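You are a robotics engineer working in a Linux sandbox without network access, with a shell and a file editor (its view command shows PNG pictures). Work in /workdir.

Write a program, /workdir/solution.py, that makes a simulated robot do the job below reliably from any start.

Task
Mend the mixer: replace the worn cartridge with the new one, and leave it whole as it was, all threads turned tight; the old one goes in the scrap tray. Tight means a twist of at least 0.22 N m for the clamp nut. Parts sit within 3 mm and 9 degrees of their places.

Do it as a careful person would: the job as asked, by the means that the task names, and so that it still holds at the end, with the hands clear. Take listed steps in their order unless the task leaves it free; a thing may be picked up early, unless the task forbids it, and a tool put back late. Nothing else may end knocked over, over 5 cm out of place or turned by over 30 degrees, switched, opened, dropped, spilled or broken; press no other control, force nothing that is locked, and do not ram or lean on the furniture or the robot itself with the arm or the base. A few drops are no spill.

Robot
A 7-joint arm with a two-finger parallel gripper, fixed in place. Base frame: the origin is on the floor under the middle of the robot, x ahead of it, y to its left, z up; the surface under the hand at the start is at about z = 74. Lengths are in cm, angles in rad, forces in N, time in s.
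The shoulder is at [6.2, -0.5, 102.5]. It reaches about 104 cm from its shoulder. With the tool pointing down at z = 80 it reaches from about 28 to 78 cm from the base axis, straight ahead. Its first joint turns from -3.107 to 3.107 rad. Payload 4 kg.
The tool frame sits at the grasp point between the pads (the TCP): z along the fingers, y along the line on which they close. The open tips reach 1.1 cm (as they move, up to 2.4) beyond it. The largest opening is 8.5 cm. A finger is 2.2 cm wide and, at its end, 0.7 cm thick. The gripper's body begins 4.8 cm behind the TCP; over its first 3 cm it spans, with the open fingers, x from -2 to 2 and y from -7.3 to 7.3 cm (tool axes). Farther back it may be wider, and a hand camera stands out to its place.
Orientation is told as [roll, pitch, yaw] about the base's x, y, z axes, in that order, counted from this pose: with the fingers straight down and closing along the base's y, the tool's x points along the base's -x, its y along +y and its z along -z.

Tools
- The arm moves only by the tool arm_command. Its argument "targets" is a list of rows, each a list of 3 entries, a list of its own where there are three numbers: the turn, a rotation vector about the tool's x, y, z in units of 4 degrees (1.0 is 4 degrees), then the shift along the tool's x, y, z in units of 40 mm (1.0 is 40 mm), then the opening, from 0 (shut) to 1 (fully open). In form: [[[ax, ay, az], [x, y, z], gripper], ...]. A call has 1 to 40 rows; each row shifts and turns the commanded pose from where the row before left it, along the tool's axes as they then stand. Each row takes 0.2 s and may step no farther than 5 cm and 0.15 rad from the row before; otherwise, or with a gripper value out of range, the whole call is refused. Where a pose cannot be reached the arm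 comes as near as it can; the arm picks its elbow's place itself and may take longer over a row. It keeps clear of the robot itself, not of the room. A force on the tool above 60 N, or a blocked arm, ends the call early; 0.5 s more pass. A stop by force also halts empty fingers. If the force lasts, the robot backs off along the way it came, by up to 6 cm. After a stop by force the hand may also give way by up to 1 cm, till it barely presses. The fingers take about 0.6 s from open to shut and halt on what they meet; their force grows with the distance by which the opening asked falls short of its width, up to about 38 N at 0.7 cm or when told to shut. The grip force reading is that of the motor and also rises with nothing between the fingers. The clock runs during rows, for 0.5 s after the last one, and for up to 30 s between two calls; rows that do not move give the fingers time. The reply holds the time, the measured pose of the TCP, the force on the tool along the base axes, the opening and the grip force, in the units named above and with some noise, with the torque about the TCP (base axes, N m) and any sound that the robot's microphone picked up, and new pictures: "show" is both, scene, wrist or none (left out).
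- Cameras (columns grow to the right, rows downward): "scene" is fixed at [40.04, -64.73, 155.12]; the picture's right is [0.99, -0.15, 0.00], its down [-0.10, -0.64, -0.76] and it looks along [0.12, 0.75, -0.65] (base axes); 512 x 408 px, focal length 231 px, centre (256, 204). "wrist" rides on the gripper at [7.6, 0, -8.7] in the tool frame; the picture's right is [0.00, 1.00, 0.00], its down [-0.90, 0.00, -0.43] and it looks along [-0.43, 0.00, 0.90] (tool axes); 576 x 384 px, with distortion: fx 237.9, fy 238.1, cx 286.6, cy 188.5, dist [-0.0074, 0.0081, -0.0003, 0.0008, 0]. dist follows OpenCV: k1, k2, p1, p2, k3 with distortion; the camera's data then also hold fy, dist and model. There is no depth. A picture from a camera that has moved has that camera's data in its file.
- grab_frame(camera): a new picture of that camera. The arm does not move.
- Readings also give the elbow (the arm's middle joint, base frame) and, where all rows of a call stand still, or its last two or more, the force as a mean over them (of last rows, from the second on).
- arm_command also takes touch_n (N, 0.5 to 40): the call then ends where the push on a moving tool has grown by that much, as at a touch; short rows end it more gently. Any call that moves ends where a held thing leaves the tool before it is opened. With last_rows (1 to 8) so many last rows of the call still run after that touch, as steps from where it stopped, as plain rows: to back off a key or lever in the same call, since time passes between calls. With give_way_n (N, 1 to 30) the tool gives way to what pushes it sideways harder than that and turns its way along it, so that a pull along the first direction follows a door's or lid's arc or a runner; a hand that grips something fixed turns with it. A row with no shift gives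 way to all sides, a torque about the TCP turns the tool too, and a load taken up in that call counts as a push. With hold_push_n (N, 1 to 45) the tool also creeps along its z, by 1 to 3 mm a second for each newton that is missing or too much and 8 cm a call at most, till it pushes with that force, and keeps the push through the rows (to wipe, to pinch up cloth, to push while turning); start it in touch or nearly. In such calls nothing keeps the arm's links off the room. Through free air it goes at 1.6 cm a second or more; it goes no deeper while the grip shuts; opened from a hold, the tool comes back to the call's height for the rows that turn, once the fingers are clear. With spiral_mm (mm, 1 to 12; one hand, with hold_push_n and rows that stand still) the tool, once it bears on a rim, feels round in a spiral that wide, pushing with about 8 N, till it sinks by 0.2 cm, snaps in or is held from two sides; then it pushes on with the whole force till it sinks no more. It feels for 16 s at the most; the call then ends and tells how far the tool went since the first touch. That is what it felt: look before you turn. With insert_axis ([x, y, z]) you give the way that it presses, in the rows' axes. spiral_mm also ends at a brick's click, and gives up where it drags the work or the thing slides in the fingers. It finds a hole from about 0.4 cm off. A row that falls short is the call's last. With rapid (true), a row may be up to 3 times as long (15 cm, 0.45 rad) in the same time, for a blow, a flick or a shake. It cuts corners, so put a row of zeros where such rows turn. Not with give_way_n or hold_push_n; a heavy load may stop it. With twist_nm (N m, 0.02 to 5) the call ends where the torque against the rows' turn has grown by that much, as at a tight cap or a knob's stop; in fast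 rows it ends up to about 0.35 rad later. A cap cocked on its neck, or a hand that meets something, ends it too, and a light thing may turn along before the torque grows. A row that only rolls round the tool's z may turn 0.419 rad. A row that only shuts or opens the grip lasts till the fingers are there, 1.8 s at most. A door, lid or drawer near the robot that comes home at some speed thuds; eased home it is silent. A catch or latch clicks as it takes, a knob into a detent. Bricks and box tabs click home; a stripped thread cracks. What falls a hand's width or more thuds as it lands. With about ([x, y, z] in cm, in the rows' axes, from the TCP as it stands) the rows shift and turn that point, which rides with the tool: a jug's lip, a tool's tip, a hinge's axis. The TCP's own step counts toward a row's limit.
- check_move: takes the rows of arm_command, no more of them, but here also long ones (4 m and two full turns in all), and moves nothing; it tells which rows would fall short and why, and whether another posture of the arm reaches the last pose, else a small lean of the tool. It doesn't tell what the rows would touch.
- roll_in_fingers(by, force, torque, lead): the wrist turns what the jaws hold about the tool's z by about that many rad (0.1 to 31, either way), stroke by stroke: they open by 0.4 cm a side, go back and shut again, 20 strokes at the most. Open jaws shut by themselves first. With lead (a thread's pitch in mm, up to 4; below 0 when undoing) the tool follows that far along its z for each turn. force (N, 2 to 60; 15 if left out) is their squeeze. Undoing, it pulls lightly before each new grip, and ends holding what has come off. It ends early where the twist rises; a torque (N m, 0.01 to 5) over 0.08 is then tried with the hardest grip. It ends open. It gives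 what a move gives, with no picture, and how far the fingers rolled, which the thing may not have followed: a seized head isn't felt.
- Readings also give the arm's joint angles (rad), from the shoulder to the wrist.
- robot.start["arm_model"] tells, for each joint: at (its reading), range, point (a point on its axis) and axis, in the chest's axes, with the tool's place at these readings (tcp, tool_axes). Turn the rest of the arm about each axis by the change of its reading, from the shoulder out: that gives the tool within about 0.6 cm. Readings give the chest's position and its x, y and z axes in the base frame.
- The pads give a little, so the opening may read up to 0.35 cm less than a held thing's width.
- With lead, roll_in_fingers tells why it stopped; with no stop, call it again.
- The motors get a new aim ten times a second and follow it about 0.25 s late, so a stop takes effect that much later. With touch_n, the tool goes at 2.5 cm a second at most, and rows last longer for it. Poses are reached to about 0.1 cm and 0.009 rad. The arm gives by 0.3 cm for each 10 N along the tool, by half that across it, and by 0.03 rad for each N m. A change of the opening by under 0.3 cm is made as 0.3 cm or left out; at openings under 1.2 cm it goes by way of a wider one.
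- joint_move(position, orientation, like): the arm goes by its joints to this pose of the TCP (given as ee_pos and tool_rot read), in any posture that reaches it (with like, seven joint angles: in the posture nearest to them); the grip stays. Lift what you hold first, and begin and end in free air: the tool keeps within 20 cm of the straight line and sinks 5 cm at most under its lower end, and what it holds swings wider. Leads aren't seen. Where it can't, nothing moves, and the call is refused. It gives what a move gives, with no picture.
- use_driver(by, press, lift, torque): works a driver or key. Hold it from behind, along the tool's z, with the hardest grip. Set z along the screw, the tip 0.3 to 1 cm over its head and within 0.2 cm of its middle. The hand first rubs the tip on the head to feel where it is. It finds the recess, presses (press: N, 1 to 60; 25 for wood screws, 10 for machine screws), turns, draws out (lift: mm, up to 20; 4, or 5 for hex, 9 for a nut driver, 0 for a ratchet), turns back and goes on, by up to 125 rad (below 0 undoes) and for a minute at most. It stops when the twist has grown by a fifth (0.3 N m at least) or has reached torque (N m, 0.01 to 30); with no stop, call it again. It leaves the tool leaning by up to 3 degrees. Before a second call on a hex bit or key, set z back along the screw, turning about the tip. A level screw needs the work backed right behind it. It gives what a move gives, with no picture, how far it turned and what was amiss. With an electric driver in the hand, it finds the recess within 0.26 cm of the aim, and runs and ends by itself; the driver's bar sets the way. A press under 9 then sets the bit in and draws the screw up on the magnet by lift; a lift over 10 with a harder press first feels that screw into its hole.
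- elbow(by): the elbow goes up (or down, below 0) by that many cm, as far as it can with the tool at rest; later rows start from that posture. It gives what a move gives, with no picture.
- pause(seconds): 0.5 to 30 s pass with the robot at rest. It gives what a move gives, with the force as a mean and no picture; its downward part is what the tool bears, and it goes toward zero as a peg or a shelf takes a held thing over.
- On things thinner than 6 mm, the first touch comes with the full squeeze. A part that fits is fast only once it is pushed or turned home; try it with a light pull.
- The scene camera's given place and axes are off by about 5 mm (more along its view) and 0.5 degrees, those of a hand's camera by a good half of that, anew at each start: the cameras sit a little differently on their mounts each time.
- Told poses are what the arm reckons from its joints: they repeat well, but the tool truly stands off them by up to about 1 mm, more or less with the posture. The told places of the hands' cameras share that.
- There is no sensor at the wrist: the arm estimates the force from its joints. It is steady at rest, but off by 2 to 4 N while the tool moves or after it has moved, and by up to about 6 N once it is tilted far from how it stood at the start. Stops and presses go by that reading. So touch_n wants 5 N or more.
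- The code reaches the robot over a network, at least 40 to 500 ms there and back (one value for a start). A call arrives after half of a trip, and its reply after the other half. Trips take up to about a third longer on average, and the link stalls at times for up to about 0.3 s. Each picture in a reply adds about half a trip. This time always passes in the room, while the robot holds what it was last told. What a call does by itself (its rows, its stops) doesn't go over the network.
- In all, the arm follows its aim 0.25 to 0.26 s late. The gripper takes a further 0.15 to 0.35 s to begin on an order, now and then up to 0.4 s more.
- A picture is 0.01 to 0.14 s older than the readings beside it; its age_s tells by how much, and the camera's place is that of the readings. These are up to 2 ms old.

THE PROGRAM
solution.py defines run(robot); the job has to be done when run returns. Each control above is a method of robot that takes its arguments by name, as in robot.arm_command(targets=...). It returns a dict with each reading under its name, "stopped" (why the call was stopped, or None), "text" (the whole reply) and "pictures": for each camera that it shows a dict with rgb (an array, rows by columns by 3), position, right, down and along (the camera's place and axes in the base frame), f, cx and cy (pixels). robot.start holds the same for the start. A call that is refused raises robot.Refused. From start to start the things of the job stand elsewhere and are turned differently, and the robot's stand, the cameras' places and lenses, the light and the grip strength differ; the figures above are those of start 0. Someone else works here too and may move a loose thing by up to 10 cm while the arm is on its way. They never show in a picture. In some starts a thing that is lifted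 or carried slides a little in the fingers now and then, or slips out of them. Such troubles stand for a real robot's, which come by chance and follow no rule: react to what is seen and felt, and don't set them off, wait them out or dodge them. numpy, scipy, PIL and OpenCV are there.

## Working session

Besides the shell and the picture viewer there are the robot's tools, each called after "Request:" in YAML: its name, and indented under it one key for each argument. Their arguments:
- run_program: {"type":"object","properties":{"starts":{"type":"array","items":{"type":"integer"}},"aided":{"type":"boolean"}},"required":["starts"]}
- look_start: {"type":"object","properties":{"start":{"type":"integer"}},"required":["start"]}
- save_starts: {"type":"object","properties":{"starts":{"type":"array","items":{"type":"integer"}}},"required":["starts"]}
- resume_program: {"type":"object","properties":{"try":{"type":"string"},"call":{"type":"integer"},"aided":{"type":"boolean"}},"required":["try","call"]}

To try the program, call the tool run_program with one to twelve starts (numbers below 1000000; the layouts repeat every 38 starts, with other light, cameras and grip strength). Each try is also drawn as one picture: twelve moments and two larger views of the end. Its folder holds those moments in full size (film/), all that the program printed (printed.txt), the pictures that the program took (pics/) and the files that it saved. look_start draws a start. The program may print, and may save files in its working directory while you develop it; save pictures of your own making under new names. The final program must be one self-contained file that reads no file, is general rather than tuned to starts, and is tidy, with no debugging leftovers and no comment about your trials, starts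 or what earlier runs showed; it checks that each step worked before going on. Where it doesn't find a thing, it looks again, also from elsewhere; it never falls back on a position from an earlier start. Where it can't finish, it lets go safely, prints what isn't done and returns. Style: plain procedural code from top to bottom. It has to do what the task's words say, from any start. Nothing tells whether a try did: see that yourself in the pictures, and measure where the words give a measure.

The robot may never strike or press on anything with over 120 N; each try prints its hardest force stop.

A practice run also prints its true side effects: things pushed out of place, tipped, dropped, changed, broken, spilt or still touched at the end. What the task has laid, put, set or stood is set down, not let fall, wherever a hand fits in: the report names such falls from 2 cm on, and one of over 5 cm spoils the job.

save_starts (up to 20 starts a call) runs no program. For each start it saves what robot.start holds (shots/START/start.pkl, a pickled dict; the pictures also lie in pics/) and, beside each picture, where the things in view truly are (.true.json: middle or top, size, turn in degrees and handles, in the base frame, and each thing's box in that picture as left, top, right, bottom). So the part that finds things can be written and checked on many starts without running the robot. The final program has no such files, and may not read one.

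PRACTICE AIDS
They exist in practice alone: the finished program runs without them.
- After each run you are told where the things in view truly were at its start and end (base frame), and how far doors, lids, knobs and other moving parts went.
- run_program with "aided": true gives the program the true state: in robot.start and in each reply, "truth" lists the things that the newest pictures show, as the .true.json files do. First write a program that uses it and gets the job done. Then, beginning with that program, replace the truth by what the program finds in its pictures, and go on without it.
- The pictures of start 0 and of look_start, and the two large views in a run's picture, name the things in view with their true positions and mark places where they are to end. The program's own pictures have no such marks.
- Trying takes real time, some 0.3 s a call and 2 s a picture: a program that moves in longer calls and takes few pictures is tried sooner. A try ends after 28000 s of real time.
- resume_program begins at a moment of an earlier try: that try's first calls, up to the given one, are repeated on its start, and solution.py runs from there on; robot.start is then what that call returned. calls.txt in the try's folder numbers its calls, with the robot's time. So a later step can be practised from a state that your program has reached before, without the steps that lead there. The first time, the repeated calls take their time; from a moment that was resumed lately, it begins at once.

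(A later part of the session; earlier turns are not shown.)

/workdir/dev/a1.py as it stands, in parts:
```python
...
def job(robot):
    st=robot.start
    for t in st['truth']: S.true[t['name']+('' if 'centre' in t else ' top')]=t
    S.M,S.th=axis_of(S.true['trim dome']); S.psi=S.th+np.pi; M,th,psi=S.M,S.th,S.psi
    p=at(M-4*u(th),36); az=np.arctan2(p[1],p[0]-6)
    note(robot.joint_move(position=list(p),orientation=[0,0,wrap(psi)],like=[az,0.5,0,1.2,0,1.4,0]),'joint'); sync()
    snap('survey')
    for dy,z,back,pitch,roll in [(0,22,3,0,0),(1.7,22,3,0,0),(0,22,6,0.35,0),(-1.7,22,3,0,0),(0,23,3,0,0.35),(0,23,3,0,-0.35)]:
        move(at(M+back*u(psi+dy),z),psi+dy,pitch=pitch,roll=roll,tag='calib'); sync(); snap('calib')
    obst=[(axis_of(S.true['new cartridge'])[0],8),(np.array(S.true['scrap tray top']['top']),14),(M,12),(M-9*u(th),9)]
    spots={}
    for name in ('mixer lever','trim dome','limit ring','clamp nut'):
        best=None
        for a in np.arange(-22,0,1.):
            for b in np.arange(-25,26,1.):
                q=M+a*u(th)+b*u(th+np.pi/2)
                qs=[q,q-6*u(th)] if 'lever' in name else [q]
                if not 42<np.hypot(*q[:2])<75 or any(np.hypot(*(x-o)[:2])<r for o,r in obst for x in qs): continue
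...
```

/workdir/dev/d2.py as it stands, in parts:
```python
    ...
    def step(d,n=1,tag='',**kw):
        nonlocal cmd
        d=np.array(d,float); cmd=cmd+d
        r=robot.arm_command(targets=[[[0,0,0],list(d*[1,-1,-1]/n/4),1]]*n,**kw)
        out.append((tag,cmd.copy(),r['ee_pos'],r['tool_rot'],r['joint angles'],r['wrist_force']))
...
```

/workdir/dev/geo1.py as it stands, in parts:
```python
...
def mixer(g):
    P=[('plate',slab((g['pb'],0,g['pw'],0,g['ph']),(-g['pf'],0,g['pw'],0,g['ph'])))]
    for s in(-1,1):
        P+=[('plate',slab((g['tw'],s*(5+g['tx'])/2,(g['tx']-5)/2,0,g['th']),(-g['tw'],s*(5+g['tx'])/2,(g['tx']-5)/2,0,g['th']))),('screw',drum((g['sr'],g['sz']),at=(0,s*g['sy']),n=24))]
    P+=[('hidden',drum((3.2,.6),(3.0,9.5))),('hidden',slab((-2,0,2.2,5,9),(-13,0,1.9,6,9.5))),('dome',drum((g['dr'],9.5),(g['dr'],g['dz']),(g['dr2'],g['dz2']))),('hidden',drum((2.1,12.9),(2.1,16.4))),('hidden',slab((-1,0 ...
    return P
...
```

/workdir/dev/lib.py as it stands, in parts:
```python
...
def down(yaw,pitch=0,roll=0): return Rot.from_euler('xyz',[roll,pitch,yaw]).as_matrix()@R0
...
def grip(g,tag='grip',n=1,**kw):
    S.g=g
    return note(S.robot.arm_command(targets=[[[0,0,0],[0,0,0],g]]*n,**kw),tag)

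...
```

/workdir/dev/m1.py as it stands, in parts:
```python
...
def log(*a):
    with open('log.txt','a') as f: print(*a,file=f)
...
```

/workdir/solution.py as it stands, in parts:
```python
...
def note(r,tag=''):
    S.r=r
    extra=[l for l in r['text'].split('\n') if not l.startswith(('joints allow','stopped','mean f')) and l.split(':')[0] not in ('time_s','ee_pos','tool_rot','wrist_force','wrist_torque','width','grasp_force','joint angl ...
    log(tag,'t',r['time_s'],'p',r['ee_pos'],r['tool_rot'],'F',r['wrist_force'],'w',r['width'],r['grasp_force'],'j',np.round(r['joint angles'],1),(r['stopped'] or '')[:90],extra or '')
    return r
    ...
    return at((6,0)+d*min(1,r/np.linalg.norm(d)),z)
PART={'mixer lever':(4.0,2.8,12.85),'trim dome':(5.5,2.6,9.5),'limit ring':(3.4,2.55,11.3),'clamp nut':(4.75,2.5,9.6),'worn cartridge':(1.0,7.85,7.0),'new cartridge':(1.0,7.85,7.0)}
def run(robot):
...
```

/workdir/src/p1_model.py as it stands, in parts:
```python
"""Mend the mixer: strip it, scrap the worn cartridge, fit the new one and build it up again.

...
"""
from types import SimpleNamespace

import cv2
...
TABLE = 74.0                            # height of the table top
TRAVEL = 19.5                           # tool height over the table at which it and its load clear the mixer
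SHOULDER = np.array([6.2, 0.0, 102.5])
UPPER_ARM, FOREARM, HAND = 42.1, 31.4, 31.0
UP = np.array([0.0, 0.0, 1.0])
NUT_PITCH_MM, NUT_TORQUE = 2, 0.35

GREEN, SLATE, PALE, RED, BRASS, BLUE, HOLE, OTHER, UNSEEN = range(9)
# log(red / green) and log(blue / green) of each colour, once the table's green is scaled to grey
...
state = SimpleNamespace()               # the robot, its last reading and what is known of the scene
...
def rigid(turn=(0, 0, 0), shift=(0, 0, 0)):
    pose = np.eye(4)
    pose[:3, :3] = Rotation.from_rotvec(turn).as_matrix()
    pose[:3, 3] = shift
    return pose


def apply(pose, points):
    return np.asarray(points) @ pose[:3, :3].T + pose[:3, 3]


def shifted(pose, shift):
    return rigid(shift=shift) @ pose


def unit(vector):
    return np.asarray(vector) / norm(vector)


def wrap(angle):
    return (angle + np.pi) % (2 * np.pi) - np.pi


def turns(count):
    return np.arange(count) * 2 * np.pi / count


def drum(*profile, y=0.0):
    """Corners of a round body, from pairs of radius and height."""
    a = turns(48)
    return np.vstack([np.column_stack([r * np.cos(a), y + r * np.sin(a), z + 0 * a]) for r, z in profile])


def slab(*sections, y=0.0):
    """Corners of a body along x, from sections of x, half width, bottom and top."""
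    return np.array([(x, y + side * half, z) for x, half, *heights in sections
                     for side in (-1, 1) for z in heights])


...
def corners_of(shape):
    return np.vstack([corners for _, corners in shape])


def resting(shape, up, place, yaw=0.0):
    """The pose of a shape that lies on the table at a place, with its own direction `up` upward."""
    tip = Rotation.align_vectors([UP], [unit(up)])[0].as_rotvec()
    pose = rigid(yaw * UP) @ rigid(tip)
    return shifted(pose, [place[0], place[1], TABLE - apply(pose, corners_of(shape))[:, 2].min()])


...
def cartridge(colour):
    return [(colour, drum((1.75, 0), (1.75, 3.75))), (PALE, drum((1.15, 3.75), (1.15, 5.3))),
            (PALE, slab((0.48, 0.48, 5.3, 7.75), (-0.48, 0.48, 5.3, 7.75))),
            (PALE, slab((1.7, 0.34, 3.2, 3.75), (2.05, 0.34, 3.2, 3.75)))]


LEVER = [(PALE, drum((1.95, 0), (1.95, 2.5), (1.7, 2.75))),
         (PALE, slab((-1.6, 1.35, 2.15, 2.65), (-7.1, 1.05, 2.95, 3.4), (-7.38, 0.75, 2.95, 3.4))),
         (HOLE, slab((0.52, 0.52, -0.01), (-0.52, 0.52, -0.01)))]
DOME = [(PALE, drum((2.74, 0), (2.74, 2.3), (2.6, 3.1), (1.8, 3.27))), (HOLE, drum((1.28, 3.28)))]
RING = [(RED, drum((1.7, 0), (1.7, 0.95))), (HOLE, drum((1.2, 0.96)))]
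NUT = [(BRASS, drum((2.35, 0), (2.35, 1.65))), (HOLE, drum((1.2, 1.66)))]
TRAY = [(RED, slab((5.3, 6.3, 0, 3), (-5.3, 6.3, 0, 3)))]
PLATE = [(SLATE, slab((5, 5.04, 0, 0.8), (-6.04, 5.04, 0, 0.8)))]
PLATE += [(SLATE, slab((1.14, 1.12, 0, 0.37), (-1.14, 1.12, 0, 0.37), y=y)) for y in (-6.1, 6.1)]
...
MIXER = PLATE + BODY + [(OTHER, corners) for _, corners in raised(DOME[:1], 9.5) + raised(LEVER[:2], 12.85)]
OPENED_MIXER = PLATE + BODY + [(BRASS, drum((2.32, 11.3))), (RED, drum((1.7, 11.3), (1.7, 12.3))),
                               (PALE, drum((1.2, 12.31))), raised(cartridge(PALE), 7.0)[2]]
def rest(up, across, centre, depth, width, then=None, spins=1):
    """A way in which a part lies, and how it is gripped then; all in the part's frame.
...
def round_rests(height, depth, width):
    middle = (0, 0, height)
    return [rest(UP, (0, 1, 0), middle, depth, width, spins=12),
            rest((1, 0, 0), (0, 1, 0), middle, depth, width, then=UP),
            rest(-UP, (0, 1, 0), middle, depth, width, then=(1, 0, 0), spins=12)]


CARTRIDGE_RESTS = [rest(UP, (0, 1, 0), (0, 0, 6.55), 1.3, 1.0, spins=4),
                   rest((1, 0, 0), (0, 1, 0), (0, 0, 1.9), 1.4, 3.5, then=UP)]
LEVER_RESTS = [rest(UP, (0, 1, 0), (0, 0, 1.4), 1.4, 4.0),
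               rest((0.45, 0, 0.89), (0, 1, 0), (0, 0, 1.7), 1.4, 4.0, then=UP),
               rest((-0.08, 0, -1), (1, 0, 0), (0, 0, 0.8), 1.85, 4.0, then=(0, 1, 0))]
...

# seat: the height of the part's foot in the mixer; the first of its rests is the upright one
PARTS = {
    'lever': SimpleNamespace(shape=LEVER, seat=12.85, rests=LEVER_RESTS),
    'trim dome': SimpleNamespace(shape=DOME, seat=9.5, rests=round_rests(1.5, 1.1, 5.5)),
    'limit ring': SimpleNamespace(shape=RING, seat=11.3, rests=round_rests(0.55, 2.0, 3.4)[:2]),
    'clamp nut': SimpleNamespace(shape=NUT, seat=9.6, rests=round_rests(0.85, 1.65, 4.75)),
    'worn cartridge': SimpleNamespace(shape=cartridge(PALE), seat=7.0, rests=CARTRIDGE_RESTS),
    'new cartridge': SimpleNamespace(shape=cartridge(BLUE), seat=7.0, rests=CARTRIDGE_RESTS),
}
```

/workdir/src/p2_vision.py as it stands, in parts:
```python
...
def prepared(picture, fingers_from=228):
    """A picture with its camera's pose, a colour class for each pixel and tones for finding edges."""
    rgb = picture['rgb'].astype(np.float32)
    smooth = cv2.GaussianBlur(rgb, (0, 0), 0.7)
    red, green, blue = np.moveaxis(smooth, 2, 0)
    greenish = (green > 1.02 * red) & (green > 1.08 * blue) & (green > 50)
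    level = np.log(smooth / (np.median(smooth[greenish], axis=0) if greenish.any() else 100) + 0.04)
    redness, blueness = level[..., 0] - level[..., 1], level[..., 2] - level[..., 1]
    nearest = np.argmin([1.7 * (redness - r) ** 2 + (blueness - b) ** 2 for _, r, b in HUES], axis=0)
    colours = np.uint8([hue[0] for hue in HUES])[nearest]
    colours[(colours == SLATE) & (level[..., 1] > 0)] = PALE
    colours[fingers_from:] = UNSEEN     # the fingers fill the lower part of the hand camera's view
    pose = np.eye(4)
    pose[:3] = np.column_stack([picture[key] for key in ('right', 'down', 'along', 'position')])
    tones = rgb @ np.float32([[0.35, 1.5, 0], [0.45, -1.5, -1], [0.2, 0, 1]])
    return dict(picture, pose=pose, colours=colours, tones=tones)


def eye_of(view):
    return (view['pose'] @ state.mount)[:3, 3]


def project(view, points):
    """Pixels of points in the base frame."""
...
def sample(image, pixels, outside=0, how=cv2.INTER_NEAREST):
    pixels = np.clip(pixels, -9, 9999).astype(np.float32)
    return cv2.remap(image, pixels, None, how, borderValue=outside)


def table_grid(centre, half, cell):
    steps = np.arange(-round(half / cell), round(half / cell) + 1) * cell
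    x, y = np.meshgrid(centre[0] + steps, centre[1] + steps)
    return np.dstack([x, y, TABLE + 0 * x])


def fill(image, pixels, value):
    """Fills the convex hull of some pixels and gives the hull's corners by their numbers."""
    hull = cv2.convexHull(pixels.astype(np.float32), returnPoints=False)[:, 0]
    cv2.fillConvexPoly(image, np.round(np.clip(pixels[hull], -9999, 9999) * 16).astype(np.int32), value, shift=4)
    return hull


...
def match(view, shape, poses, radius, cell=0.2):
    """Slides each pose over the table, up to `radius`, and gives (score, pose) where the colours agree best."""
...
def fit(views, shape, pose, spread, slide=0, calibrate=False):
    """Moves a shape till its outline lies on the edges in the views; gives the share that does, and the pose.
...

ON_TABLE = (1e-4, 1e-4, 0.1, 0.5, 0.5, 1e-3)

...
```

```bash
cd /workdir && python - <<'E'
s=open('src/p1_model.py').read()
s=s.replace('''from types import SimpleNamespace
''','''from itertools import product
from types import SimpleNamespace
''')
s=s.replace('''NUT_PITCH_MM, NUT_TORQUE = 2, 0.35
''','''NUT_PITCH_MM, NUT_TORQUE = 2, 0.35
MAP_HALF, MAP_CELL = 60, 0.5            # the map of the table round the mixer
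''')
s=s.replace('''def wrap(angle):''','''def level(angle):
    return np.array([np.cos(angle), np.sin(angle), 0])


def heading(pose):
    return np.arctan2(pose[1, 0], pose[0, 0])


def bearing(place):
    return np.arctan2(place[1] - SHOULDER[1], place[0] - SHOULDER[0])


def wrap(angle):''')
s=s.replace('''def resting(shape, up, place, yaw=0.0):
    """The pose of a shape that lies on the table at a place, with its own direction `up` upward."""
    tip = Rotation.align_vectors([UP], [unit(up)])[0].as_rotvec()
    pose = rigid(yaw * UP) @ rigid(tip)
    return shifted(pose, [place[0], place[1], TABLE - apply(pose, corners_of(shape))[:, 2].min()])
''','''def resting(shape, up, place, headings):
    """Poses of a shape that lies at a place with its own direction `up` upward, one for each heading."""
    pose = rigid(Rotation.align_vectors([UP], [unit(up)])[0].as_rotvec())
    pose[2, 3] = -apply(pose, corners_of(shape))[:, 2].min()
    return [rigid(angle * UP, place) @ pose for angle in headings]
''')
s=s.replace('''TRAY = [(RED, slab((5.3, 6.3, 0, 3), (-5.3, 6.3, 0, 3)))]
''','''TRAY_FLOOR = 0.4
TRAY = [(RED, slab((5.3, 6.3, 0, TRAY_FLOOR), (-5.3, 6.3, 0, TRAY_FLOOR)))]
TRAY += [(RED, slab((5.4 * side, 6.4, 0, 3), (5.1 * side, 6.4, 0, 3))) for side in (-1, 1)]
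TRAY += [(RED, slab((5.4, 0.15, 0, 3), (-5.4, 0.15, 0, 3), y=y)) for y in (-6.25, 6.25)]
''')
i=s.index('# seat: the height')
s=s[:i]+'''
def part(shape, rests, seat=0.0, entry=0.0, top=0.0, straddle=0.0, push=8):
    """A loose thing. The first of its rests is the upright one.

    In the mixer its foot is at the height `seat`, and it starts to bear `entry` above that. It is pressed home
    with `push` N on its `top`, by the fingertips held `straddle` apart.
    """
    return SimpleNamespace(shape=shape, rests=rests, seat=seat, entry=entry, top=top, straddle=straddle, push=push)


PARTS = {
    'lever': part(LEVER, LEVER_RESTS, seat=12.85, top=2.75),
    'trim dome': part(DOME, round_rests(1.5, 1.1, 5.5), seat=9.5, entry=0.1, top=3.27, straddle=2.8, push=40),
    'limit ring': part(RING, round_rests(0.55, 2.0, 3.4)[:2], seat=11.3, top=0.95, straddle=2.7),
    'clamp nut': part(NUT, round_rests(0.85, 1.65, 4.75), seat=9.6, entry=0.6, top=1.65, straddle=3.0),
    'worn cartridge': part(cartridge(PALE), CARTRIDGE_RESTS, seat=7.0),
    'new cartridge': part(cartridge(BLUE), CARTRIDGE_RESTS, seat=7.0, entry=2.7, top=7.75, push=30),
    'scrap tray': part(TRAY, [rest(UP, (0, 1, 0), (0, 0, 0), 0, 0)]),
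}


'''
open('src/p1_model.py','w').write(s)

s=open('src/p2_vision.py').read()
s=s.replace('''    level = np.log(smooth / (np.median(smooth[greenish], axis=0) if greenish.any() else 100) + 0.04)
    redness, blueness = level[..., 0] - level[..., 1], level[..., 2] - level[..., 1]
''','''    table = np.median(smooth[greenish], axis=0) if greenish.any() else np.float32([100, 100, 100])
    light = np.log(smooth / table + 0.04)
    redness, blueness = light[..., 0] - light[..., 1], light[..., 2] - light[..., 1]
''').replace("(level[..., 1] > 0)","(light[..., 1] > 0)")
s=s.replace("tones = rgb @ np.float32","tones = rgb * (130 / table[1]) @ np.float32")
i=s.index('ON_TABLE = ')
s=s[:i]
open('src/p2_vision.py','w').write(s)
s=open('src/p1_model.py').read()
s=s.replace('''MAP_HALF, MAP_CELL = 60, 0.5            # the map of the table round the mixer
''','''MAP_HALF, MAP_CELL = 60, 0.5            # the map of the table round the mixer
ON_TABLE = (1e-4, 1e-4, 0.1, 0.5, 0.5, 1e-3)    # how far the turn and place of a thing on the table may be off
''')
open('src/p1_model.py','w').write(s)
E
cat > src/p3_arm.py <<'E'
# ---------------------------------------------------------------- the arm

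class Setback(Exception):
    """A step has not worked, and may be tried again."""


def hand_at(position, yaw, pitch=0.0, roll=0.0):
    tool = rigid(shift=position)
    tool[:3, :3] = Rotation.from_euler('xyz', [roll, pitch, yaw]).as_matrix() * [-1, 1, -1]
    return tool


def coordinates(tool, twist=0.0):
    """Position, yaw, pitch and roll of a tool pose, the yaw unwound to suit that twist of the last joint."""
    roll, pitch, yaw = Rotation.from_matrix(tool[:3, :3] * [-1, 1, -1]).as_euler('xyz')
    middle = bearing(tool[:3, 3]) + np.pi + twist
    return np.array([*tool[:3, 3], middle + wrap(yaw - middle), pitch, roll])


def measured():
    return hand_at(state.reading['ee_pos'], *state.reading['tool_rot'][::-1])


def turn_of(pose):
    return Rotation.from_matrix(pose[:3, :3]).as_rotvec()


def note(reply, aim=None):
    """Keeps a reply, and the estimate of the commanded pose, from which the next rows will count."""
    state.reading, state.aim = reply, aim
    if aim is None or reply['stopped'] or norm(reply['ee_pos'] - aim[:3, 3]) > 0.2:
        state.aim = measured()
    else:
        error = inv(aim) @ measured()
        state.aim = aim @ rigid(0.35 * turn_of(error), 0.35 * error[:3, 3])
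    log_reply(reply)  #DEV
    return reply['stopped']


def command(steps, aim, **options):
    """Sends steps of the tool, and gives the reason if they were stopped. Notices a load that slips out."""
    rows = [[list(np.degrees(turn_of(step)) / 4), list(step[:3, 3] / 4), state.opening / 8.5] for step in steps]
    stopped = note(state.robot.arm_command(targets=rows, **options), aim)
    load = state.load
    if load and ('left the tool' in (stopped or '') or state.reading['width'] < load.width / 3):
        note(state.robot.pause(seconds=3))
        if state.reading['width'] < 0.2:
            state.load = None
        raise Setback(f'the {load.name} has slipped')
    return stopped


def move(tool, step=3.0, **guard):
    """Goes straight to a pose; with a guard, tells whether that has stopped the tool on the way."""
    for _ in range(6):
        start, end = coordinates(state.aim, state.reading['joint angles'][6]), coordinates(tool)
        if abs(wrap(end[3] - start[3])) < 0.05:
            end[3] = start[3] + wrap(end[3] - start[3])
        count = int(max(norm((end - start)[:3]) / step, norm((end - start)[3:]) / 0.14)) + 1
        poses = [hand_at(point[:3], *point[3:]) for point in np.linspace(start, end, count + 1)[:41]]
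        stopped = command([inv(a) @ b for a, b in zip(poses, poses[1:])], poses[-1], **guard)
        if stopped and 'left the tool' not in stopped:
            if guard:
                return True
            raise Setback(f'the arm was stopped: {stopped}')
        if not stopped and count <= 40 and norm((state.aim - tool)[:3, 3]) < 0.5:
            return False
    raise Setback('the arm does not get to its aim')


def stay(rows, **options):
    return command([np.eye(4)] * rows, state.aim, **options)


def aloft(tool):
    return shifted(tool, max(0, TABLE + TRAVEL - tool[2, 3]) * UP)


def travel(tool, opening=None):
    """Rises to travel height, and goes over a pose at that height."""
    if state.aim[2, 3] < TABLE + TRAVEL - 0.3:
        move(aloft(state.aim), step=2)
    if opening is not None:
        state.opening = opening
    move(aloft(tool))


def height_over(tool):
    return state.reading['ee_pos'][2] - tool[2, 3]


def lower(tool, beyond=0.0):
    """Feels its way down to a pose, or a little beyond it; gives how far above the pose it has stopped."""
    if height_over(tool) > 5:
        move(shifted(tool, 4 * UP), step=0.5, touch_n=10)
    move(shifted(tool, -beyond * UP), step=0.25, touch_n=6)
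    return height_over(tool)


def fingertips(opening):
    """How far the fingertips reach beyond the TCP."""
    return np.interp(opening, [0, 4, 5.5, 8.5], [2.4, 2.3, 2.06, 1.1])


def clearing(width):
    """The opening with which the fingers pass over a thing."""
    return width + 2.4


def grasp(name, tool, pose, width):
    """Lowers the hand to a pose on a part, shuts it and checks that it holds the right width."""
    if lower(tool) > 0.5:
        raise Setback(f'the fingers meet something on the way down to the {name}')
    error = (inv(measured()) @ tool)[:3, 3] * [1, 0, 1]         # across the jaws, the part centres itself
    state.opening = 0
    stay(2)
    if abs(state.reading['width'] - width) > 0.35:
        let_go(width)
        raise Setback(f'the fingers have missed the {name}')
    state.load = SimpleNamespace(name=name, held=shifted(inv(tool) @ pose, error), width=width)
    state.poses.pop(name, None)


def let_go(width):
    state.load, state.opening = None, clearing(width)
    stay(2)


E
cat > src/p4_plan.py <<'E'
# ---------------------------------------------------------------- the map of the table, and plans

def things():
    """Name, shape and pose of all that stands on the table."""
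    return [('mixer', MIXER, state.mixer)] + [(name, PARTS[name].shape, pose) for name, pose in state.poses.items()]


def cells(points):
    return (points[..., :2] - state.mixer[:2, 3] + MAP_HALF) / MAP_CELL


def read_map(grid, points):
    columns, rows = np.clip(np.round(cells(points)).astype(int), 0, len(grid) - 1).T
    return grid[rows, columns]


def distances(mask):
    """How far each cell of a mask is from its edge, in cells."""
    return cv2.distanceTransform(np.uint8(mask), cv2.DIST_L2, 5)


def height_map(without=None):
    """How high things stand on each cell. What has never shown as bare table is taken to rise steeply."""
    solids = [(name, apply(pose, corners)) for name, shape, pose in things() for _, corners in shape]
    known = np.uint8(state.bare)
    for _, points in solids:
        fill(known, cells(points), 1)
    heights = np.clip(2 * (distances(known == 0) * MAP_CELL - 0.7), 0, 27)
    for name, points in sorted(solids, key=lambda solid: solid[1][:, 2].max()):
        if name != without:
            fill(heights, cells(points), float(points[:, 2].max() - TABLE))
    return cv2.dilate(heights, np.ones((3, 3)))


def tray_margin(place):
    """How far inside the tray's walls a place is."""
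    if 'scrap tray' not in state.poses:
        return -np.inf
    return min([5.1, 6.1] - abs(apply(inv(state.poses['scrap tray']), place)[:2]))


def grounded(place):
    return np.array([place[0], place[1], TABLE + TRAY_FLOOR * (tray_margin(place) > 0)])


def hand_points(width):
    """Points on the hand, in the tool's frame, as it closes on or opens from that width."""
    half = clearing(width) / 2
    sections = [(fingertips(width), 1.1, width / 2, half + 0.7), (-1.3, 1.1, half, half + 1.5),
                (-3, 1.4, half, half + 3), (-4.8, 2, 0, 5.6 + 0.4 * half), (-7.8, 2, 0, 7.3)]
    fingers = [(x, side * y, z) for z, wide, inner, outer in sections for side in (-1, 1)
               for x in (-wide, 0, wide) for y in np.linspace(inner, outer, 4)]
    camera = list(product((5, 7.6, 10.3), (-2.5, 0, 2.5), (-7.6, -11)))
    wrist = drum((4, -7.8), (4.6, -12), (4.6, -17), (4.8, -22), (4.8, -28))[::3]
    return np.vstack([fingers, camera, wrist])


def clearance(tool, hand, heights):
    points = apply(tool, hand)
    return min(points[:, 2] - TABLE - read_map(heights, points))


def strain(tool):
    """How awkward a pose of the tool is for the arm, with the way up to travel height; infinite if too much."""
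    wrist = tool[:3, 3] - HAND * tool[:3, 2] - SHOULDER
    span, out = norm(wrist), norm(wrist[:2])
    if out < 24 or max(span, norm(wrist + max(0, TABLE + TRAVEL - tool[2, 3]) * UP)) > UPPER_ARM + FOREARM - 0.5:
        return np.inf
    slope = np.arctan2(wrist[2], out) - np.arccos((span ** 2 + FOREARM ** 2 - UPPER_ARM ** 2) / (2 * span * FOREARM))
    x, y, z = np.append(np.cos(slope) * wrist[:2] / out, np.sin(slope)) @ tool[:3, :3]
    twist, bend, tilt = np.arctan2(y, x), np.arccos(z), np.arccos(min(-tool[2, 2], 1))
    return twist ** 2 / 4 + tilt ** 2 if abs(twist) < 2.5 and 0.3 < bend < 1.9 else np.inf


def grips(way, pose, tilts):
    """The poses of the tool that grip a part, each with the part's pose as that grip sees it."""
    for spin, flip, tilt in product(turns(way.spins), (0, np.pi), tilts):
        spun = pose @ rigid(spin * UP)
        across = spun[:3, :3] @ way.across
        tool = hand_at(apply(pose, way.centre), np.arctan2(-across[0], across[1]) + flip, tilt)
        tool = tool @ rigid(shift=-way.depth * UP)
        lowest = apply(tool, hand_points(way.width)[:24])[:, 2].min() - grounded(pose[:3, 3])[2]
        yield shifted(tool, max(0, 0.2 - lowest) * UP), pose if way.then is None else spun


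def on_table(name, up):
    """Poses in which a part can be put down with room round it, each with a cost."""
    shape, room = PARTS[name].shape, distances(height_map(name) == 0) * MAP_CELL
    spots = table_grid(state.mixer[:3, 3], 42, 3).reshape(-1, 3)
    costs = norm(spots - state.mixer[:3, 3], axis=1) / 25 - np.minimum(read_map(room, spots), 10) / 5 \
        + np.maximum(abs(norm((spots - SHOULDER)[:, :2], axis=1) - 55) - 7, 0) / 5
    goals = []
    for spot in np.argsort(costs)[:25]:
        for turn, pose in enumerate(resting(shape, up, spots[spot], heading(state.mixer) + turns(12))):
            if read_map(room, apply(pose, corners_of(shape))).min() > 2.5:
                goals.append((costs[spot] - costs.min() + 0.4 * (turn > 0), pose))
    return goals


def in_tray(name, up):
    """Poses in which a part can be put into the scrap tray, each with a cost."""
    shape, middle = PARTS[name].shape, state.poses['scrap tray'][:3, 3]
    return [(norm(spot - middle) / 2, pose) for spot in table_grid(middle, 3, 1.5).reshape(-1, 3)
            for pose in resting(shape, up, grounded(spot), heading(state.mixer) + turns(12))
            if min(map(tray_margin, apply(pose, corners_of(shape)[::6]))) > 1]


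def best_goal(goals, held, hand, heights):
    """(cost, pose) of the goal that is easiest to get to with a part held like this; the cost may be infinite."""
    tools = [pose @ inv(held) for _, pose in goals]
    costs = [cost + strain(tool) for (cost, _), tool in zip(goals, tools)]
    for index in np.argsort(costs):
        if heights is None or clearance(tools[index], hand, heights) > 0.05:
            return costs[index], goals[index][1]
    return np.inf, None


def plan(name, sight, goals, tilts=np.radians([0, 12, -12, 24, -24, 35, -35, 45, -45, 55, -55]), mounting=False):
    """The easiest grip on a part that can take it to one of the goals: (tool, part's pose, goal), or None."""
    hand, heights = hand_points(sight.way.width), height_map(name)
    least, best = np.inf, None
    for tool, pose in sorted(grips(sight.way, sight.pose, tilts), key=lambda grip: strain(grip[0])):
        if strain(tool) < least and clearance(tool, hand, heights) > 0.05:
            cost, goal = best_goal(goals, inv(tool) @ pose, hand, None if mounting else heights)
            if strain(tool) + cost < least:
                least, best = strain(tool) + cost, (tool, pose, goal)
    return best


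E
cat > src/p5_look.py <<'E'
# ---------------------------------------------------------------- looking for things

def snap():
    view = prepared(state.robot.grab_frame(camera='wrist')['pictures']['wrist'])
    log_view(view)  #DEV
    return view


def map_colours(view):
    return sample(view['colours'], project(view, table_grid(state.mixer[:3, 3], MAP_HALF, MAP_CELL)), UNSEEN)


def note_bare(view):
    state.bare |= cv2.morphologyEx(np.uint8(map_colours(view) == GREEN), cv2.MORPH_OPEN, np.ones((3, 3))) > 0


def look(name):
    """A view in which all known things but this one, and all that is much larger than a part, count as table."""
    view = snap()
    note_bare(view)
    colours, known = view['colours'], things()
    if state.load:
        known.append((None, PARTS[state.load.name].shape, measured() @ state.load.held))
    for colour, points in [(colour, apply(pose, corners)) for other, shape, pose in known if other != name
                           for colour, corners in shape]:
        if apply(inv(view['pose']), points)[:, 2].min() > 1:
            area = np.zeros_like(colours)
            fill(area, project(view, points), 1)
            area = cv2.dilate(area, np.ones((5, 5))) > 0
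            colours[area & (colours == colour if colour in (SLATE, RED) else colours != UNSEEN)] = GREEN
    radius = 4.5 * view['f'] / (eye_of(view)[2] - TABLE)
    bulk = distances(distances(~np.isin(colours, (GREEN, RED))) < radius) < radius + 3
    colours[bulk & (colours != GREEN)] = UNSEEN
    return view


def look_from(name, place, height, yaw, pitch=0.0):
    """Looks from over a place, or from as near to it as reach and room allow."""
    tool, heights = hand_at([place[0], place[1], TABLE + height], yaw, pitch), height_map()
    while norm((tool[:3, 3] - SHOULDER)[:2]) > 40 and \
            (strain(tool) == np.inf or clearance(tool, hand_points(6), heights) < 0.5):
        tool = shifted(tool, -level(bearing(place)))
    travel(tool, 8.5)
    return look(name)


def identify(views, name, place):
    """How a part lies that is near a place in the views: its way, its pose and the merit of the fit."""
    part, sights = PARTS[name], []
    for way in part.rests:
        headings = heading(state.mixer) + turns(1 if way.spins == 12 else 36)
        _, pose = match(views[0], part.shape, resting(part.shape, way.up, grounded(place), headings), 7, 0.2)
        _, pose = match(views[0], part.shape, resting(part.shape, way.up, grounded(pose[:3, 3]), headings), 1, 0.1)
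        share, pose = fit(views, part.shape, pose, ON_TABLE)
        colour = max(0, *(match(view, part.shape, [pose], 0.1, 0.1)[0] for view in views))
        sights.append(SimpleNamespace(way=way, pose=pose, merit=share * np.sqrt(colour), views=views))
        log('   way', np.round(way.up, 1), round(share, 2), round(colour, 2), np.round(pose[:2, 3], 2))  #DEV
    return max(sights, key=lambda sight: sight.merit)


def inspect(name, place):
    """Looks at a place from straight above and from one side, and again if the part is off the middle."""
    for _ in range(3):
        out = bearing(place)
        side = 1.5 * np.sign(out - bearing(state.mixer[:3, 3]))
        views = [look_from(name, place - 7.6 * level(out), TRAVEL, out + np.pi),
                 look_from(name, place, TRAVEL, out + np.pi + side)]
        sight = identify(views, name, place)
        middle = apply(sight.pose, corners_of(PARTS[name].shape)).mean(axis=0)
        if sight.merit < 0.1 or norm((middle - place)[:2]) < 3:
            break
        place = middle
    return sight


def likely_places(name):
    """Where a part was last, and then the patches of its colour that show in one wide view after another."""
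    if name in state.poses:
        yield apply(state.poses.pop(name), corners_of(PARTS[name].shape)).mean(axis=0)
    grid = table_grid(state.mixer[:3, 3], MAP_HALF, MAP_CELL)
    for swing, out in ((0, 50), (-0.45, 50), (0.45, 50), (0, 62), (-0.9, 45), (0.9, 45)):
        toward = bearing(state.mixer[:3, 3]) + swing
        view = look_from(name, SHOULDER + out * level(toward), 34, toward + np.pi, 0.2)
        count, _, sizes, middles = cv2.connectedComponentsWithStats(
            np.uint8(map_colours(view) == PARTS[name].shape[0][0]))
        for patch in sorted(range(1, count), key=lambda patch: -sizes[patch, 4])[:3]:
            place = grid[round(middles[patch, 1]), round(middles[patch, 0])]
            if sizes[patch, 4] * MAP_CELL ** 2 > 3 and 30 < norm((place - SHOULDER)[:2]) < 90:
                yield place + (eye_of(view) - place) * 1.5 / (eye_of(view) - place)[2]


def find(name):
    """Looks for a part on the table; gives how it lies, or None."""
    tried = []
    for place in likely_places(name):
        if all(norm((place - other)[:2]) > 3 for other in tried):
            tried.append(place)
            sight = inspect(name, place)
            log_sight(name, sight)  #DEV
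            if sight.merit > 0.3:
                state.poses[name] = sight.pose
                return sight
    return None


def survey_mixer(shape, stations):
    """Fits the mixer's pose and the camera's place on its mount to views from several sides."""
    views = []
    for turn, height, back in stations:
        yaw = heading(state.mixer) + np.pi + turn
        tool = hand_at(state.mixer[:3, 3] + back * level(yaw) + height * UP, yaw)
        move(tool)
        views.append(snap())
    _, pose = fit(views, shape, state.mixer, ON_TABLE, slide=7, calibrate=True)
    share, state.mixer = fit(views, shape, pose, ON_TABLE, calibrate=True)
    log_mixer(share)  #DEV
    return share, views


def find_mixer():
    """Looks for the mixer's base plate from high up, first toward the red tray of the start's pictures."""
    starts = [prepared(state.robot.start['pictures'][camera], row) for camera, row in (('scene', 999), ('wrist', 228))]
    disc = drum((5.7, 0), (5.7, 1))
    _, tray = max((match(view, [(RED, disc)], [rigid(shift=(40, 0, TABLE))], 110, 1) for view in starts),
                  key=lambda result: result[0])
    for swing in (0.2, -0.3, 0.7, -0.8, 1.2):
        toward = bearing(tray[:3, 3]) + swing
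        tool = hand_at([*(SHOULDER + 48 * level(toward))[:2], TABLE + 35], toward + np.pi, 0.3)
        try:
            note(state.robot.joint_move(position=list(tool[:3, 3]), orientation=[0, 0.3, wrap(toward + np.pi)],
                                        like=[toward, 0.4, 0, 1.3, 0, 1.3, 0]))
        except state.robot.Refused:
            move(tool)
        views = [snap()]
        score, pose = match(views[0], [(SLATE, disc)], [rigid(shift=grounded(eye_of(views[0])))], 45, 0.5)
        log('plate', round(score, 2), np.round(pose[:2, 3], 1))  #DEV
        toward, out = bearing(pose[:3, 3]), norm((pose[:3, 3] - SHOULDER)[:2])
        if score < 0.1 or not 35 < out < 80:
            continue
        move(hand_at([*(SHOULDER + min(out - 7.6, 61) * level(toward))[:2], TABLE + 30], toward + np.pi))
        views.append(snap())
        score, state.mixer = match(views[1], MIXER, resting(MIXER, UP, pose[:3, 3], turns(72)), 7, 0.25)
        log('mixer', round(score, 2), np.round(state.mixer[:2, 3], 1), round(heading(state.mixer), 2))  #DEV
        if score < 0.25:
            continue
        share, near = survey_mixer(MIXER, [(0, 22, 7.6), (1.6, 20, 7.6), (1.6, 19, 0), (0, 19, 0),
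                                           (-1.6, 19, 0), (-1.6, 20, 7.6)])
        if share > 0.25:
            state.bare = np.zeros(map_colours(views[0]).shape, bool)
            for view in views + near:
                note_bare(view)
            return True
        state.mount = np.eye(4)
    raise Setback('the mixer is not in sight')


E
cat > src/p6_job.py <<'E'
# ---------------------------------------------------------------- handling the parts

def seat_of(name):
    return shifted(state.mixer, PARTS[name].seat * UP)


def pick_up(name, sight, tool, pose):
    """Grips a part on the table, after one more look from close by."""
    shape, held = PARTS[name].shape, inv(tool) @ pose
    travel(tool, clearing(sight.way.width))
    move(shifted(tool, 7 * UP), step=0.5, touch_n=10)
    view = snap()
    share, _ = fit([view], shape, pose, ON_TABLE)
    log('   hover share', round(share, 2))  #DEV
    if share < 0.45 * sight.merit:
        raise Setback(f'the {name} is no longer where it was')
    _, pose = fit(sight.views + [view], shape, pose, ON_TABLE)
    grasp(name, pose @ inv(held), pose, sight.way.width)
    log_load('picked')  #DEV


def put_down(goal):
    """Sets the load down in a pose, if a last look shows that the place is still as it was."""
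    load = state.load
    shape, tool = PARTS[load.name].shape, goal @ inv(load.held)
    travel(tool)
    if tray_margin(goal[:3, 3]) > 0:
        before = state.poses['scrap tray']
        _, now = match(look('scrap tray'), TRAY, [before], 12)
        if norm((now - before)[:3, 3]) > 1.5:
            raise Setback('the scrap tray has been moved')
    else:
        footprint = np.zeros(state.bare.shape, np.uint8)
        fill(footprint, cells(apply(goal, corners_of(shape))), 1)
        near = distances(footprint == 0) * MAP_CELL < 2.5
        if np.sum(near & ~np.isin(map_colours(look('')), (GREEN, UNSEEN))) * MAP_CELL ** 2 > 4:
            state.bare[near] = False
            raise Setback(f'something lies where the {load.name} was to go')
    log_load('over goal')  #DEV
    high = lower(tool, beyond=0.8)
    log('   put down', load.name, round(high, 2))  #DEV
    state.poses[load.name] = goal
    let_go(load.width)
    move(state.aim @ rigid(shift=-4 * UP), step=0.5)


def park(goals=None):
    """Puts the load on one of these goals, or else wherever the table has room."""
    load = state.load
    up = inv(measured() @ load.held)[:3, 2]
    for choice in (goals or [], on_table(load.name, load.up)):
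        cost, goal = best_goal(choice, load.held, hand_points(load.width), height_map())
        if cost < np.inf:
            return put_down(goal)
    raise Setback(f'there is no room for the {load.name}')


def turn_nut(direction, **options):
    """Rolls the nut until the roll tells why it has stopped; gives that, and how far the fingers rolled."""
    rolled = 0
    for _ in range(4):
        stopped = note(state.robot.roll_in_fingers(by=30 * direction, force=30, lead=NUT_PITCH_MM * direction, **options))
        rolled += state.reading['fingers rolled']
        if stopped:
            break
    return stopped or '', rolled


def take_off(name):
    """Takes a part off the mixer and lifts it clear."""
    way = PARTS[name].rests[0]
    tool = hand_at(apply(seat_of(name), way.centre) + way.depth * UP, heading(state.mixer) + np.pi)
    travel(tool, clearing(way.width))
    grasp(name, tool, seat_of(name), way.width)
    if name == 'clamp nut':
        load, state.load = state.load, None
        if 'still held' not in turn_nut(-1)[0]:
            let_go(way.width)
            raise Setback('the clamp nut has not come off its thread')
        state.load = load
    state.load.up = UP
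    state.mounted.discard(name)
    state.poses_hint = None
    log_load('taken')  #DEV
    move(aloft(state.aim), step=0.25)


def press_home(name):
    """Presses on a part in the mixer with the fingertips, and checks the height at which it then sits."""
    part = PARTS[name]
    tool = hand_at(seat_of(name)[:3, 3] + (part.top + fingertips(part.straddle)) * UP, heading(state.mixer) + np.pi)
    travel(tool, part.straddle)
    stay(4)
    if lower(tool, beyond=0.6) < 0.8:
        stay(8, hold_push_n=part.push)
    high = height_over(tool)
    log('   pressed home', name, round(high, 2))  #DEV
    move(aloft(state.aim), step=1)
    if abs(high) > 0.22:
        raise Setback(f'the {name} does not sit in its place')


def mount(name):
    """Puts the part that is in the hand into its place in the mixer."""
    part, load = PARTS[name], state.load
    tool = seat_of(name) @ inv(load.held)
    travel(tool)
    log_load('over seat')  #DEV
    high = lower(tool, beyond=0.6)
    log('   entry', name, round(high, 2))  #DEV
    log_load('touch')  #DEV
    if high > part.entry + 0.3:
        stay(10, hold_push_n=10, spiral_mm=4)
        log('   after spiral', round(height_over(tool), 2))  #DEV
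    if height_over(tool) > part.entry + 0.3:
        raise Setback(f'the {name} does not go in')
    if name == 'new cartridge':
        stay(15, hold_push_n=35)
        log('   pushed', round(height_over(tool), 2))  #DEV
    state.mounted.add(name)
    if name == 'clamp nut':
        state.load = None
        stopped, rolled = turn_nut(1, torque=NUT_TORQUE)
        let_go(load.width)
        if 'torque asked for' not in stopped or rolled < 12:
            raise Setback('the clamp nut has not run down tight')
    let_go(load.width)
    move(aloft(state.aim), step=1)
    press_home(name)


# ---------------------------------------------------------------- the job
# Each step gives True when it is done, and may be called again after it has done a part of its work.

def lay_out(name):
    """Has a part lying on the table or in the tray, off the mixer if it is there; gives how it lies."""
    if name in state.mounted:
        take_off(name)
        park(in_tray(name, UP) if name == 'worn cartridge' else None)
    sight = find(name)
    if not sight:
        if name in state.handled:
            state.mounted.add(name)
        raise Setback(f'the {name} is not in sight')
    return sight


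def shift_part(name, sight, choice):
    """Carries out a plan, or else takes the part as it lies to where there is more room."""
    choice = choice or plan(name, sight, on_table(name, sight.way.up))
    if not choice:
        raise Setback(f'the hand cannot get at the {name}')
    tool, pose, goal = choice
    log_plan(name, tool, pose, goal)  #DEV
    pick_up(name, sight, tool, pose)
    put_down(goal)


def scrap(name):
    lay_out('scrap tray')
    sight = lay_out(name)
    if tray_margin(apply(sight.pose, corners_of(PARTS[name].shape)).mean(axis=0)) > 1.5:
        return True
    shift_part(name, sight, plan(name, sight, in_tray(name, sight.way.up)))
    return False


def install(name):
    sight = lay_out(name)
    if sight.way.then is not None:
        shift_part(name, sight, plan(name, sight, on_table(name, sight.way.then)))
        return False
    choice = plan(name, sight, [(0, seat_of(name))], tilts=[0], mounting=True)
    if not choice:
        shift_part(name, sight, None)
        return False
    pick_up(name, sight, *choice[:2])
    mount(name)
    return True


def measure_opened_mixer(_):
    travel(hand_at(state.mixer[:3, 3], heading(state.mixer) + np.pi), 8.5)
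    share, _ = survey_mixer(OPENED_MIXER, [(0, 18, 7.6), (0, 17, 0), (1.6, 17, 0), (1.6, 18, 7.6), (2.5, 17, 0),
                                           (0, 19, 0), (-1.6, 17, 0), (-1.6, 18, 7.6), (-2.5, 17, 0)])
    return share > 0.3


def persist(step, name):
    """Calls a step until it is done; whatever is still in the hand after a setback is put down first."""
    for _ in range(10):
        try:
            if state.load:
                park()
            if step(name):
                return True
        except Setback as setback:
            print(f'Setback: {setback}.')
            log('SETBACK', setback)  #DEV
    return False


def withdraw():
    """Sets down what is still held, on whatever is under it, and takes the hand up and away."""
    if state.load:
        lower(shifted(state.aim, (TABLE - state.aim[2, 3]) * UP))
        let_go(state.load.width)
    toward = bearing(state.aim[:3, 3])
    travel(hand_at([*(SHOULDER + 42 * level(toward))[:2], TABLE + 32], toward + np.pi), 8.5)


def run(robot):
    state.robot, state.mount, state.opening, state.load, state.poses = robot, np.eye(4), 8.5, None, {}
    state.mounted = {'lever', 'trim dome', 'limit ring', 'clamp nut', 'worn cartridge'}
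    note(robot.start)
    steps = [('find', find_mixer, 'mixer'), ('find', lay_out, 'scrap tray'), ('find', lay_out, 'new cartridge'),
             ('take off', lay_out, 'lever'), ('take off', lay_out, 'trim dome'),
             ('measure', measure_opened_mixer, 'mixer'),
             ('take off', lay_out, 'limit ring'), ('unscrew', lay_out, 'clamp nut'), ('scrap', scrap, 'worn cartridge'),
             ('fit', install, 'new cartridge'), ('tighten', install, 'clamp nut'), ('fit', install, 'limit ring'),
             ('fit', install, 'trim dome'), ('fit', install, 'lever')]
    while steps and persist(*steps[0][1:]):
        steps.pop(0)
    try:
        withdraw()
    except Setback as setback:
        print(f'The hand may not be clear: {setback}.')
    print('Not done: ' + ', '.join(f'{verb} the {name}' for verb, _, name in steps) + '.' if steps else 'The mixer is mended.')
E
```

```text
(no output)
```

```bash
cd /workdir && python - <<'E'
s=open('src/p6_job.py').read()
s=s.replace('''def pick_up(name, sight, tool, pose):
    """Grips a part on the table, after one more look from close by."""''','''def pick_up(name, sight, tool, pose, goal):
    """Grips a part on the table as planned, after one more look from close by."""''')
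s=s.replace("grasp(name, pose @ inv(held), pose, sight.way.width)","grasp(name, pose @ inv(held), pose, sight.way.width, goal[2, :3])")
s=s.replace("    up = inv(measured() @ load.held)[:3, 2]\n","")
s=s.replace("grasp(name, tool, seat_of(name), way.width)","grasp(name, tool, seat_of(name), way.width, UP)")
s=s.replace("""    state.load.up = UP
    state.mounted.discard(name)
    state.poses_hint = None
""","")
s=s.replace("""    if name in state.mounted:
        take_off(name)""","""    if name in state.mounted:
        state.mounted.remove(name)
        take_off(name)""")
s=s.replace("""    tool, pose, goal = choice
    log_plan(name, tool, pose, goal)  #DEV
    pick_up(name, sight, tool, pose)
    put_down(goal)""","""    log_plan(name, *choice)  #DEV
    pick_up(name, sight, *choice)
    put_down(choice[2])""")
s=s.replace("pick_up(name, sight, *choice[:2])","pick_up(name, sight, *choice)")
s=s.replace("except Setback as setback:\n            print(f'Setback","except (Setback, state.robot.Refused) as setback:\n            print(f'Setback")
s=s.replace("    note(robot.start)\n","    state.handled = set(state.mounted)\n    note(robot.start)\n")
open('src/p6_job.py','w').write(s)
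s=open('src/p3_arm.py').read()
s=s.replace('''def grasp(name, tool, pose, width):
    """Lowers the hand to a pose on a part, shuts it and checks that it holds the right width."""''','''def grasp(name, tool, pose, width, up):
    """Lowers the hand onto a part, shuts it and checks the width. `up` is the way the part is to be put down."""''')
s=s.replace("width=width)\n    state.poses.pop(name, None)","width=width, up=up)\n    state.poses.pop(name, None)\n    state.handled.add(name)")
open('src/p3_arm.py','w').write(s)
s=open('src/p5_look.py').read()
s=s.replace("def find_mixer():","def find_mixer(_):")
open('src/p5_look.py','w').write(s)
s=open('src/p2_vision.py').read().rstrip()+'\n\n\n'
open('src/p2_vision.py','w').write(s)
E
cat > dev/hooks.py <<'E'
# ---- development hooks
import pickle
np.set_printoptions(precision=2,suppress=True,linewidth=200)
DEV=SimpleNamespace(n=0,true={},fresh={},save=True,loads=True)
TN={'lever':'mixer lever'}
def log(*a):
    with open('log.txt','a') as f: print(*a,file=f)
def _caller():
    import sys
    f=sys._getframe(2); names=[]
    while f and len(names)<3:
        if f.f_code.co_name not in('note','command','move','log_reply','snap','stay','<listcomp>','look'): names.append(f.f_code.co_name)
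        f=f.f_back
    return '<'.join(names[:2])
def log_reply(r):
    extra=[l[:110] for l in r['text'].split('\n') if not l.startswith(('joints allow','stopped','mean f')) and l.split(':')[0] not in ('time_s','ee_pos','tool_rot','wrist_force','wrist_torque','width','grasp_force','joint angles','elbow','chest position','chest axes')]
    log('      .',_caller(),'t',r['time_s'],'p',r['ee_pos'],r['tool_rot'],'F',r['wrist_force'],'w',r['width'],'j',np.round(r['joint angles'],1),(r['stopped'] or '')[:70],extra or '')
    for t in r.get('truth') or []:
        if 'centre' in t or 'tray' in t['name']: DEV.true[t['name']]=t
def _grab(robot):
    if hasattr(DEV,'grab'): return
    DEV.grab=robot.grab_frame
def log_view(view,tag=None):
    r=DEV.last
    d={k:v for k,v in r['pictures']['wrist'].items()}; d['truth']=r.get('truth')
    for k in ('ee_pos','tool_rot','width','time_s'): d[k]=state.reading[k]
    d['mount']=state.mount; d['mixer']=getattr(state,'mixer',None); d['poses']=dict(state.poses)
    d['load']=state.load and dict(vars(state.load))
    DEV.n+=1; tag=tag or _caller().replace('<','-')
    DEV.fresh={t['name']:t for t in r.get('truth') or [] if 'centre' in t or 'tray' in t['name']}; DEV.true.update(DEV.fresh)
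    log('      . picture',DEV.n,tag)
    if DEV.save:
        d['png']=cv2.imencode('.png',d.pop('rgb')[...,::-1])[1]
        pickle.dump(d,open(f"{DEV.n:03d}_{tag}.pkl",'wb'))
def versus(name,pose):
    t=DEV.fresh.get(TN.get(name,name))
    if not t: return ''
    c=corners_of(PARTS[name].shape); mid=apply(pose,(c.min(0)+c.max(0))/2)
    return f"err {mid-(t.get('centre') or t['top'])} yaw err {np.degrees(wrap(heading(pose)-np.radians(t['yaw']+90))):.1f} true tilt {t.get('tilt')}"
def log_sight(name,s):
    log('SIGHT',name,'merit %.2f'%s.merit,'up',s.way.up,s.pose[:2,3],versus(name,s.pose))
def log_mixer(share):
    t=DEV.true.get('worn cartridge') or DEV.true.get('trim dome'); e=''
    if t:
        a=np.radians(t['yaw']+90); e=state.mixer[:2,3]-(np.array(t['centre'])-('worn' in t['name'])*0.15*level(a))[:2],round(np.degrees(wrap(heading(state.mixer)-a)),1)
    log('MIXER share %.2f'%share,state.mixer[:2,3],'err',e,'mount',np.degrees(turn_of(state.mount)),state.mount[:3,3])
def log_load(tag):
    if not (DEV.loads and state.robot.start.get('truth') and state.load): return
    DEV.last=state.robot.grab_frame(camera='wrist'); log_view(None,'load_'+tag.replace(' ',''))
    log('LOAD',tag,state.load.name,versus(state.load.name,measured()@state.load.held))
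def log_plan(name,tool,pose,goal):
    log('PLAN',name,coordinates(tool),'->',coordinates(goal@inv(pose)@tool))
def snap():
    DEV.last=state.robot.grab_frame(camera='wrist')
    view=prepared(DEV.last['pictures']['wrist']); log_view(view)
    return view
E
cat > build.py <<'E'
import sys,glob
src=''.join(open(f).read() for f in sorted(glob.glob('src/p*.py')))
if sys.argv[1]=='final':
    src=''.join(l for l in src.splitlines(True) if not l.rstrip().endswith('#DEV'))
else:
    src+='\n\n'+open('dev/hooks.py').read()+''.join('\n'+open(f).read() for f in sys.argv[2:])
open('solution.py','w').write(src); compile(src,'solution.py','exec'); print(len(src.splitlines()),'lines')
E
python build.py dev && python -m pyflakes solution.py 2>&1 | head
```

```text
1052 lines
python3.13: No module named pyflakes
```

Request:
run_program:
  starts: [0,25]
  aided: true

```text
start 0: the program ran to its end; ended at 753 s after 274 calls; force stops 0; side effects: none; picture: runs/017_start0/film.png
truly, at the start (base frame, cm): new cartridge middle [70.8, -4.4, 77.9], turned -120.0 degrees; mixer lever middle [64.7, 14.0, 88.6], turned -90.0 degrees; trim dome middle [67.5, 14.0, 85.2], turned -90.0 degrees; scrap tray top [58.0, -7.5, 74.4], turned 24.0 degrees; scrap tray middle [58.0, -7.5, 75.5], turned 24.0 degrees
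truly, at the end (base frame, cm): mixer lever middle [64.8, 14.0, 88.6], turned -90.0 degrees; trim dome middle [67.5, 14.0, 85.2], turned -90.0 degrees; worn cartridge middle [58.1, -7.4, 78.3], turned -90.0 degrees; scrap tray top [58.0, -7.5, 74.4], turned 24.0 degrees; scrap tray middle [58.0, -7.5, 75.5], turned 24.0 degrees
The mixer is mended.

start 25: the program ran to its end; ended at 755 s after 288 calls; force stops 0; side effects: none; picture: runs/017_start25/film.png
truly, at the start (base frame, cm): new cartridge middle [49.1, -47.5, 77.9], turned 135.0 degrees; mixer lever middle [38.0, -53.6, 88.6], turned -135.0 degrees; trim dome middle [40.0, -55.5, 85.2], turned -135.0 degrees; scrap tray top [23.8, -59.7, 74.4], turned -116.0 degrees
truly, at the end (base frame, cm): mixer lever middle [38.0, -53.6, 88.6], turned -135.0 degrees; trim dome middle [40.0, -55.5, 85.2], turned -145.0 degrees; worn cartridge middle [23.6, -59.8, 78.3], turned -165.0 degrees; scrap tray top [23.8, -59.7, 74.4], turned -116.0 degrees; scrap tray middle [23.8, -59.7, 75.5], turned -116.0 degrees
Setback: the fingers have missed the clamp nut.
The mixer is mended.
```

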